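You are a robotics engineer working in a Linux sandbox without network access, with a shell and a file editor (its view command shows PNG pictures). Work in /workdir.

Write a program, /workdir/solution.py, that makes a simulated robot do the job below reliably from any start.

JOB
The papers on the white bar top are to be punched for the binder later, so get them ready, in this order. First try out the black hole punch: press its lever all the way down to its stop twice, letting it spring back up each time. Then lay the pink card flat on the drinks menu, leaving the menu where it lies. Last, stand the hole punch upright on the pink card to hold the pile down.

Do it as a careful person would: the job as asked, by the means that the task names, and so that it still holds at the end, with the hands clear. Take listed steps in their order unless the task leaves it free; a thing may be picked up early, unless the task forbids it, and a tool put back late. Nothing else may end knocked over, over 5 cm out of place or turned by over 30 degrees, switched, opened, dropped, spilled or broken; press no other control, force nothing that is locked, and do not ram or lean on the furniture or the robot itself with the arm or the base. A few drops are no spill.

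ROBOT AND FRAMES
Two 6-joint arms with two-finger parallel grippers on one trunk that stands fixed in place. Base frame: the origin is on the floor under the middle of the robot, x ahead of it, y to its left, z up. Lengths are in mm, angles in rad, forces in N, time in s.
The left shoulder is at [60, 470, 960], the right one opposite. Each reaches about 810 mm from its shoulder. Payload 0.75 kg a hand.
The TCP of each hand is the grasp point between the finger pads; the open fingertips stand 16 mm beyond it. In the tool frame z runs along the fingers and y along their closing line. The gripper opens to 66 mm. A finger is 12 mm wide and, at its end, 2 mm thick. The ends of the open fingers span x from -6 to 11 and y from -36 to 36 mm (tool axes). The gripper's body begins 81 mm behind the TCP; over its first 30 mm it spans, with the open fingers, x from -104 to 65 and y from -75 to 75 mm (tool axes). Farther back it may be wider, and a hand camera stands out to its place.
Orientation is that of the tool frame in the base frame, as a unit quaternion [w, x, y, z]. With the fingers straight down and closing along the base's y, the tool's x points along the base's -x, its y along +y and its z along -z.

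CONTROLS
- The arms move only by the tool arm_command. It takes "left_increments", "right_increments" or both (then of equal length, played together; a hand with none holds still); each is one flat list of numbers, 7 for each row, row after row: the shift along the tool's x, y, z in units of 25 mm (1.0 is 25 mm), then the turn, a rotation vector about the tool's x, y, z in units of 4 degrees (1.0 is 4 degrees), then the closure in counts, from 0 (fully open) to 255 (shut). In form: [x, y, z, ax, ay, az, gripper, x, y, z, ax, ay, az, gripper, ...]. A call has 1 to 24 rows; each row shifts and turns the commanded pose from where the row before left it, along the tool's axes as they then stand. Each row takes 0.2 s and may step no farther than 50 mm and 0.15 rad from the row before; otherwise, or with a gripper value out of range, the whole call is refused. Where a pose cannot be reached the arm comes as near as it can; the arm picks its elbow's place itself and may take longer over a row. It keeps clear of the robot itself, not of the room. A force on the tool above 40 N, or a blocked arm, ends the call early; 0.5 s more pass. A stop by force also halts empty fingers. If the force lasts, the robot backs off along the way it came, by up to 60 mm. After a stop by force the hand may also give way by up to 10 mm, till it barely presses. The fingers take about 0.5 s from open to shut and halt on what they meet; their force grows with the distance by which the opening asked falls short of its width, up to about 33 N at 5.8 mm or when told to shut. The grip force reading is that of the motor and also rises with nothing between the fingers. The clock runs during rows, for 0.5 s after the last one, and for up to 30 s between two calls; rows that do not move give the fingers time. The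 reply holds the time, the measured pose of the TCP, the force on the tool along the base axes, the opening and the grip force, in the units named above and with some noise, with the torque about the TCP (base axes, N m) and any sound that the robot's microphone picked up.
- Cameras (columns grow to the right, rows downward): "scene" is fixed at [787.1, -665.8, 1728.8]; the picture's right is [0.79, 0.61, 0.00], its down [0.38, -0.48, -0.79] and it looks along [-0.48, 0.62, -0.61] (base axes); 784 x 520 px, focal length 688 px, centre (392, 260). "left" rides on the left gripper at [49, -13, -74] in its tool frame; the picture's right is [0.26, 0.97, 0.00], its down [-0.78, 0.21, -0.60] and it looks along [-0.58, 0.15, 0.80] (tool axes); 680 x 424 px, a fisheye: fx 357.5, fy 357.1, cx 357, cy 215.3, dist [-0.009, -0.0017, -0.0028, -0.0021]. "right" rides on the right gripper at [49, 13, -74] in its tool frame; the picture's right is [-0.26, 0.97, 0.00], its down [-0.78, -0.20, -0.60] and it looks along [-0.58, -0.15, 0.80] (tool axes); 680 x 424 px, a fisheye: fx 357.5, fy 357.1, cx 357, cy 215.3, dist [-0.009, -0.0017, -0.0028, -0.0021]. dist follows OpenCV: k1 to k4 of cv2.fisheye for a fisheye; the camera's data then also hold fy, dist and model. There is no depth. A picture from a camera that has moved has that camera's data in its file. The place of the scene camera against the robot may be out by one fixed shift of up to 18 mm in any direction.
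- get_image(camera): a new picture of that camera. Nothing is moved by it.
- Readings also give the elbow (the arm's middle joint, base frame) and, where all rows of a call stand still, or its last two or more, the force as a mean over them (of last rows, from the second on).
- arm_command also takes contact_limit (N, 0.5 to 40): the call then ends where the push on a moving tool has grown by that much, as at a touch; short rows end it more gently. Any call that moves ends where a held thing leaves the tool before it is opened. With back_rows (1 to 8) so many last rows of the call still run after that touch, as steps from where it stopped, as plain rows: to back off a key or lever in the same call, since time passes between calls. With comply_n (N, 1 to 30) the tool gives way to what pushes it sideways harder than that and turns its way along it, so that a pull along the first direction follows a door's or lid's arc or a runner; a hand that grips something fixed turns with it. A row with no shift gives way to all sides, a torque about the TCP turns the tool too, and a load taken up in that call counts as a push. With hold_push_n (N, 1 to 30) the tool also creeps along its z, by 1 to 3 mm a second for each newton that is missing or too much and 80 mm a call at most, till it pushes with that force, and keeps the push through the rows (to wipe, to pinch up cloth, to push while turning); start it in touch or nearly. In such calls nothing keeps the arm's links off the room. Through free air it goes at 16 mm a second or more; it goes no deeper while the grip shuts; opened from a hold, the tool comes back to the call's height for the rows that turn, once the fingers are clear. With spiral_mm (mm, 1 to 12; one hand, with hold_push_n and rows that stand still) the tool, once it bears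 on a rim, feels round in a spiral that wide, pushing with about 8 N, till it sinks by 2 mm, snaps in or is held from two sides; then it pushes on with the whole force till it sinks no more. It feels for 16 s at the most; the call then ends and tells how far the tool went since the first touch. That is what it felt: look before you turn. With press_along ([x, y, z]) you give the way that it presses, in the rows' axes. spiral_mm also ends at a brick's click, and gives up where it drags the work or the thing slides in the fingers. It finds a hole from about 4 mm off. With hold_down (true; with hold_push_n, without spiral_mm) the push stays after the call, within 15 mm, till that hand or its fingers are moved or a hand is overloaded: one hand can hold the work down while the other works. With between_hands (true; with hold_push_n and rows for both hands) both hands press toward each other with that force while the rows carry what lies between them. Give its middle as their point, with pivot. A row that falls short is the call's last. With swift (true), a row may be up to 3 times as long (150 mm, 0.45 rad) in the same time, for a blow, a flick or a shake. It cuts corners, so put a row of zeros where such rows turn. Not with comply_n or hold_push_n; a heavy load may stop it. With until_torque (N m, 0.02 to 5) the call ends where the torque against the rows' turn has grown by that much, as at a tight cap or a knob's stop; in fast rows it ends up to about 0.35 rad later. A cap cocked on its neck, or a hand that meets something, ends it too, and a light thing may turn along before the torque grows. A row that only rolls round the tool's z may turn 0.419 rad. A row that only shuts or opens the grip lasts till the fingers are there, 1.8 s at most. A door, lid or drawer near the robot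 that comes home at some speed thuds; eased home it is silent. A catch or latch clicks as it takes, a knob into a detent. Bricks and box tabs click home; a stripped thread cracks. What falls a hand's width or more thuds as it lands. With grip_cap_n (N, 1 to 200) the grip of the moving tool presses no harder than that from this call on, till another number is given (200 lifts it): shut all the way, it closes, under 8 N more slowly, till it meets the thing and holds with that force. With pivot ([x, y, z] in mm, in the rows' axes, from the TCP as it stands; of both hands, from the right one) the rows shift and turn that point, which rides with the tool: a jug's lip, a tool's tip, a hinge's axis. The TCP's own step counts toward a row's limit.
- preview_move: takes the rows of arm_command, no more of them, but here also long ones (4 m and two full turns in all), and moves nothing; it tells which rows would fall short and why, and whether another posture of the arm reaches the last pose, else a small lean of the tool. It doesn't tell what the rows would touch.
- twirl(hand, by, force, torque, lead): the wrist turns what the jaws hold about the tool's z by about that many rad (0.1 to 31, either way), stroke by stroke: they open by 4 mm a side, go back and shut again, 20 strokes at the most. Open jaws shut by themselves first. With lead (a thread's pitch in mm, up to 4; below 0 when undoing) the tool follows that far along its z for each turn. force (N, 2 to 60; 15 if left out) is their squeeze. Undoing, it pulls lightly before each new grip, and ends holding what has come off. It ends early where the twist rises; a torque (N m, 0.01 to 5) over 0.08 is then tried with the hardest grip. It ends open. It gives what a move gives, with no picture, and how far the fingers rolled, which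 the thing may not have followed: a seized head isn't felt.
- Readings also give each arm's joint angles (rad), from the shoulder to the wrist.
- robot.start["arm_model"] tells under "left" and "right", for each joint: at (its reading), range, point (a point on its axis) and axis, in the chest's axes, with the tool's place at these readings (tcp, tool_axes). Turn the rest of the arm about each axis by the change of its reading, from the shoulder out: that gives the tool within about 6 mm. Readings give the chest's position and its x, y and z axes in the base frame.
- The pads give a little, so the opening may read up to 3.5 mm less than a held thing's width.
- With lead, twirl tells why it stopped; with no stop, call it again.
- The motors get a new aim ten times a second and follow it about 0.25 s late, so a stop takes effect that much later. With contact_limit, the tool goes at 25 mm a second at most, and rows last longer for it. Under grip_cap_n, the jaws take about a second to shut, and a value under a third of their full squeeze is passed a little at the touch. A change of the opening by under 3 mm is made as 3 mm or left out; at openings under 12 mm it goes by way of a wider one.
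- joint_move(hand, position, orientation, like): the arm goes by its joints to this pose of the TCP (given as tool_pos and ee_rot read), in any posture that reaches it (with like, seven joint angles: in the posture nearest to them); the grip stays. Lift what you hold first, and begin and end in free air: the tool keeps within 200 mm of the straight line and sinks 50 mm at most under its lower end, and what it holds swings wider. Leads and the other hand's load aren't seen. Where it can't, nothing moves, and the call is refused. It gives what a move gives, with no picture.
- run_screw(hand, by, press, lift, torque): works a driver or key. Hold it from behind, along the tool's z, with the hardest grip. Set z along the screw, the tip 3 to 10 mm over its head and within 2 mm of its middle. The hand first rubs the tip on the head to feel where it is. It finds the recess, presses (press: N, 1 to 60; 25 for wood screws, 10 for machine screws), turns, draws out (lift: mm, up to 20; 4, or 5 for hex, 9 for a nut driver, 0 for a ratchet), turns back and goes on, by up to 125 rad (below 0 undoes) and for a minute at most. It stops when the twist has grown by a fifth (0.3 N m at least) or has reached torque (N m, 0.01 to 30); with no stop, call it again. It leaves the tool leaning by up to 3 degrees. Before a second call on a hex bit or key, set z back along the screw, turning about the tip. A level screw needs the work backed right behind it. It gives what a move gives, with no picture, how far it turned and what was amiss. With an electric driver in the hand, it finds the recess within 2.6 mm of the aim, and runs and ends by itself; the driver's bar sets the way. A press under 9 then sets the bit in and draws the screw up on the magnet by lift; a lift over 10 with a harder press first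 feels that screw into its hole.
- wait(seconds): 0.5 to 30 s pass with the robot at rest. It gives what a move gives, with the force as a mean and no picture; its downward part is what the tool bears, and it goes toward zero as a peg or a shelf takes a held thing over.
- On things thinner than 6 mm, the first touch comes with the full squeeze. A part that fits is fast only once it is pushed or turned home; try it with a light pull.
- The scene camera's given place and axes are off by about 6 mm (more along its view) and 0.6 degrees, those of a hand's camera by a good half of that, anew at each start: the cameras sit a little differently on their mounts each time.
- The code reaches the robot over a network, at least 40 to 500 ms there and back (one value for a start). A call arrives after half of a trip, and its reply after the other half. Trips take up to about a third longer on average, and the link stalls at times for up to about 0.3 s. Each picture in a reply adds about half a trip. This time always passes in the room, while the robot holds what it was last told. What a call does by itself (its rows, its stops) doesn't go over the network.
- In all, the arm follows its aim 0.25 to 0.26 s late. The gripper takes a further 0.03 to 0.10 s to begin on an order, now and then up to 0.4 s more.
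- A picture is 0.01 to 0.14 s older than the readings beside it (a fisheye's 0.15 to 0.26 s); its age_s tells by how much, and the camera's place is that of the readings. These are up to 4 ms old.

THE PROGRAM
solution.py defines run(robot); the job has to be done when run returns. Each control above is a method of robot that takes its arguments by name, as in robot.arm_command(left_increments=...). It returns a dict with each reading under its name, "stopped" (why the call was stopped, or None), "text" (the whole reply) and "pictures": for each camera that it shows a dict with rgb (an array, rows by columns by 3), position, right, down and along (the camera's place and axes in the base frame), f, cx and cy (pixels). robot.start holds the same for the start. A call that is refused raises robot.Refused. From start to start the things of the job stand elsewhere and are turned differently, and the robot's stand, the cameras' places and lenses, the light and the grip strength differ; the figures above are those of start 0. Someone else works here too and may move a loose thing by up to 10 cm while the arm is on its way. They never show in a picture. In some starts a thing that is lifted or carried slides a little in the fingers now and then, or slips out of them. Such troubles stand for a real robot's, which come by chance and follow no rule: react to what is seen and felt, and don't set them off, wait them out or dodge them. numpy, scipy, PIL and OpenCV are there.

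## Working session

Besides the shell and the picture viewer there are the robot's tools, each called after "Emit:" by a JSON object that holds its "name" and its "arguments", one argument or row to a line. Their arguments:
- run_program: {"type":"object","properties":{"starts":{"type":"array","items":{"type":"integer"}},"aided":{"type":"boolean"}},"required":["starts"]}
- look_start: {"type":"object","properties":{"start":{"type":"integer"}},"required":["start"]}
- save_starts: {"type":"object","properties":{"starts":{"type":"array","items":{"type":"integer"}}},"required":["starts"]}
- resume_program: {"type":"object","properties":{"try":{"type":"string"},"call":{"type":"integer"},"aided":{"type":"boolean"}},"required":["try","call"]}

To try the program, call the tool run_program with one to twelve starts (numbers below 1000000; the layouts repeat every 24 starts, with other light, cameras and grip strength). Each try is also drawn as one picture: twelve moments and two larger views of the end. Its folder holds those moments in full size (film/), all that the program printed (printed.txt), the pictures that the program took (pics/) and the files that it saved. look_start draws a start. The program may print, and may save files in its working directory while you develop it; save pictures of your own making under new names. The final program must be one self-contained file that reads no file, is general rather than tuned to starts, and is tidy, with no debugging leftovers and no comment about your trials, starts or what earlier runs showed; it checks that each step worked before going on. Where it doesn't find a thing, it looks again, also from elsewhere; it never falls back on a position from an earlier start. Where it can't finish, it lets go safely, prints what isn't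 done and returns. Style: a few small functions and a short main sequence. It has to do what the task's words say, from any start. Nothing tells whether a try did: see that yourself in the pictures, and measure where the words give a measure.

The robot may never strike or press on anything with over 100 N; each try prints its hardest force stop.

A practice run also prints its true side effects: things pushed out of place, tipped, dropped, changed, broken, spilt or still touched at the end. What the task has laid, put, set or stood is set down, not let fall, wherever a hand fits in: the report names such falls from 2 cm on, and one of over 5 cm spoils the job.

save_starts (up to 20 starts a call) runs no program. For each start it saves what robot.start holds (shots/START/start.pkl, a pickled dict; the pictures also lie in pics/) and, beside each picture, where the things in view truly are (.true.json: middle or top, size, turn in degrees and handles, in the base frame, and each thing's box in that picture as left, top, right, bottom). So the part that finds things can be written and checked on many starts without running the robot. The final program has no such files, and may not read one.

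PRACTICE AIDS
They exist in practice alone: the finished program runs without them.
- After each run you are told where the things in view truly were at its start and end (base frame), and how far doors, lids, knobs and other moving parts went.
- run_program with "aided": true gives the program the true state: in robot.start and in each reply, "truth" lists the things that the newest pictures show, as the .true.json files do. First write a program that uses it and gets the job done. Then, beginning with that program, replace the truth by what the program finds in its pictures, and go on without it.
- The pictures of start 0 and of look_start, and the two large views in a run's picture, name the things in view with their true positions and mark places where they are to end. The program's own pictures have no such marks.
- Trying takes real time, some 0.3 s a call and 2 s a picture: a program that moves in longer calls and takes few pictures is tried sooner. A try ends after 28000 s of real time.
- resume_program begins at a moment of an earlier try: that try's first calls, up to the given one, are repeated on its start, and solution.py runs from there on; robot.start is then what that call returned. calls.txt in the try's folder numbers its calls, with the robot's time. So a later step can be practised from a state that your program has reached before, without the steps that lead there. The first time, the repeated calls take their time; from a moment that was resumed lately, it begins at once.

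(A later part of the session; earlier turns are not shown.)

View /workdir/dev/ends_060.png

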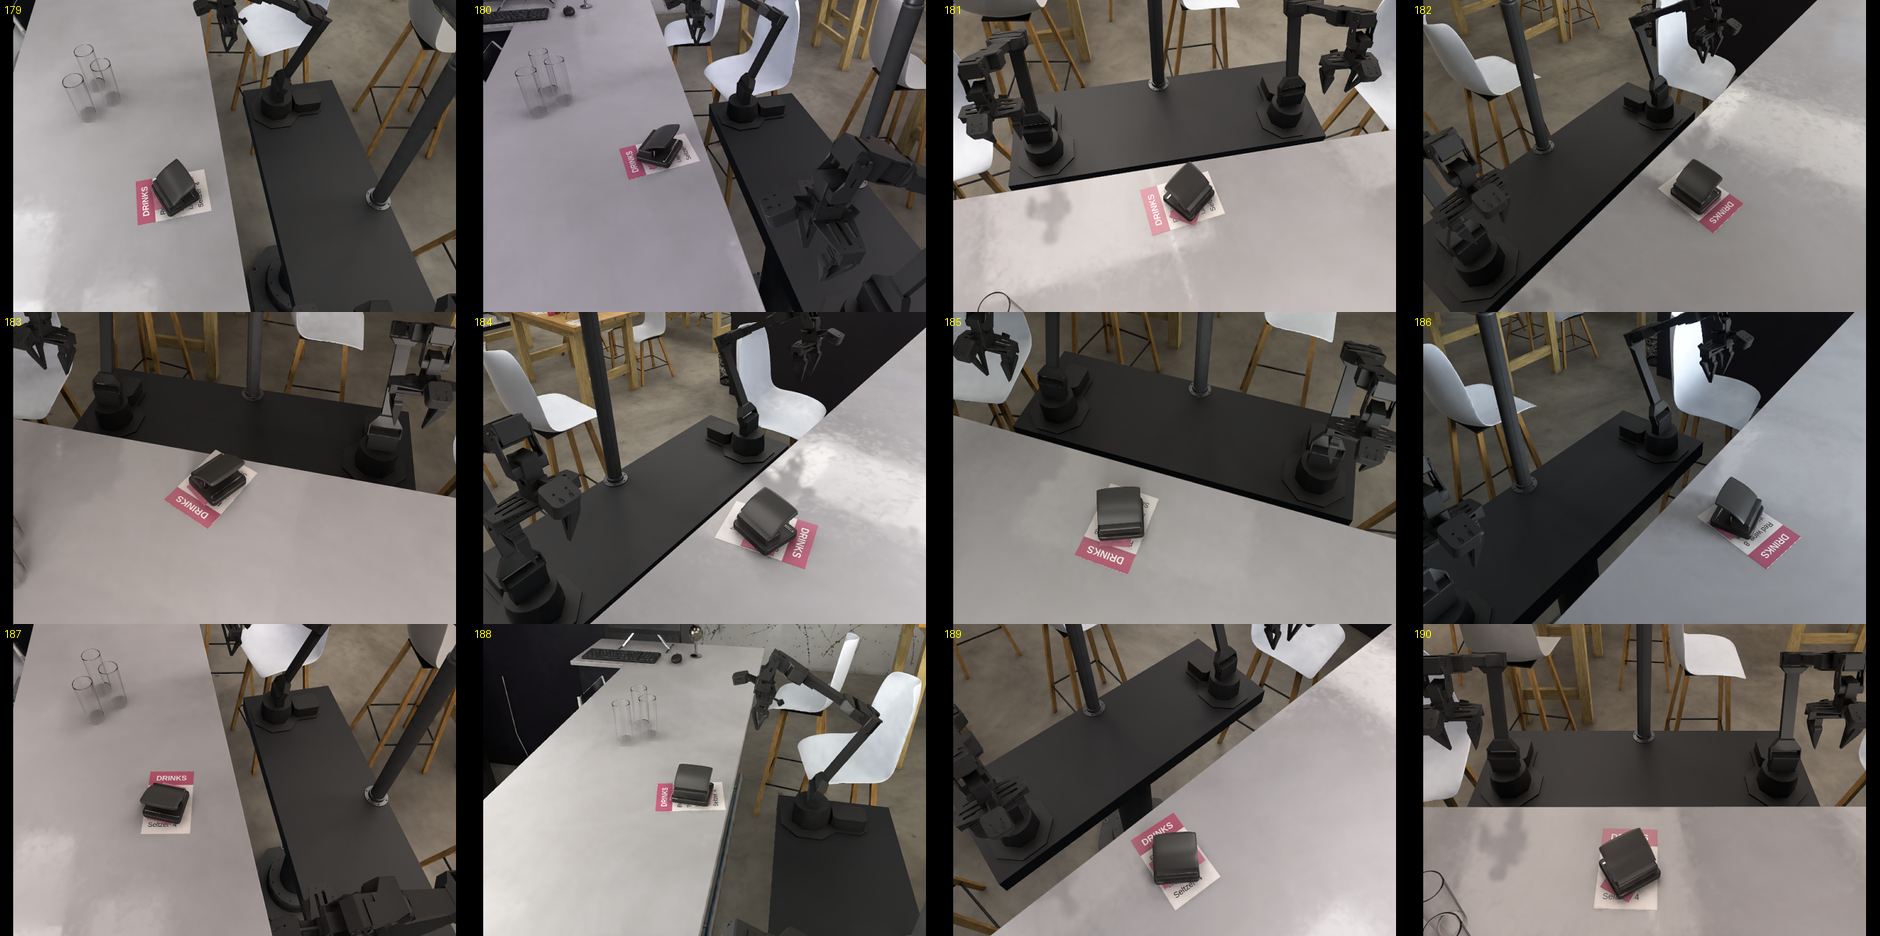

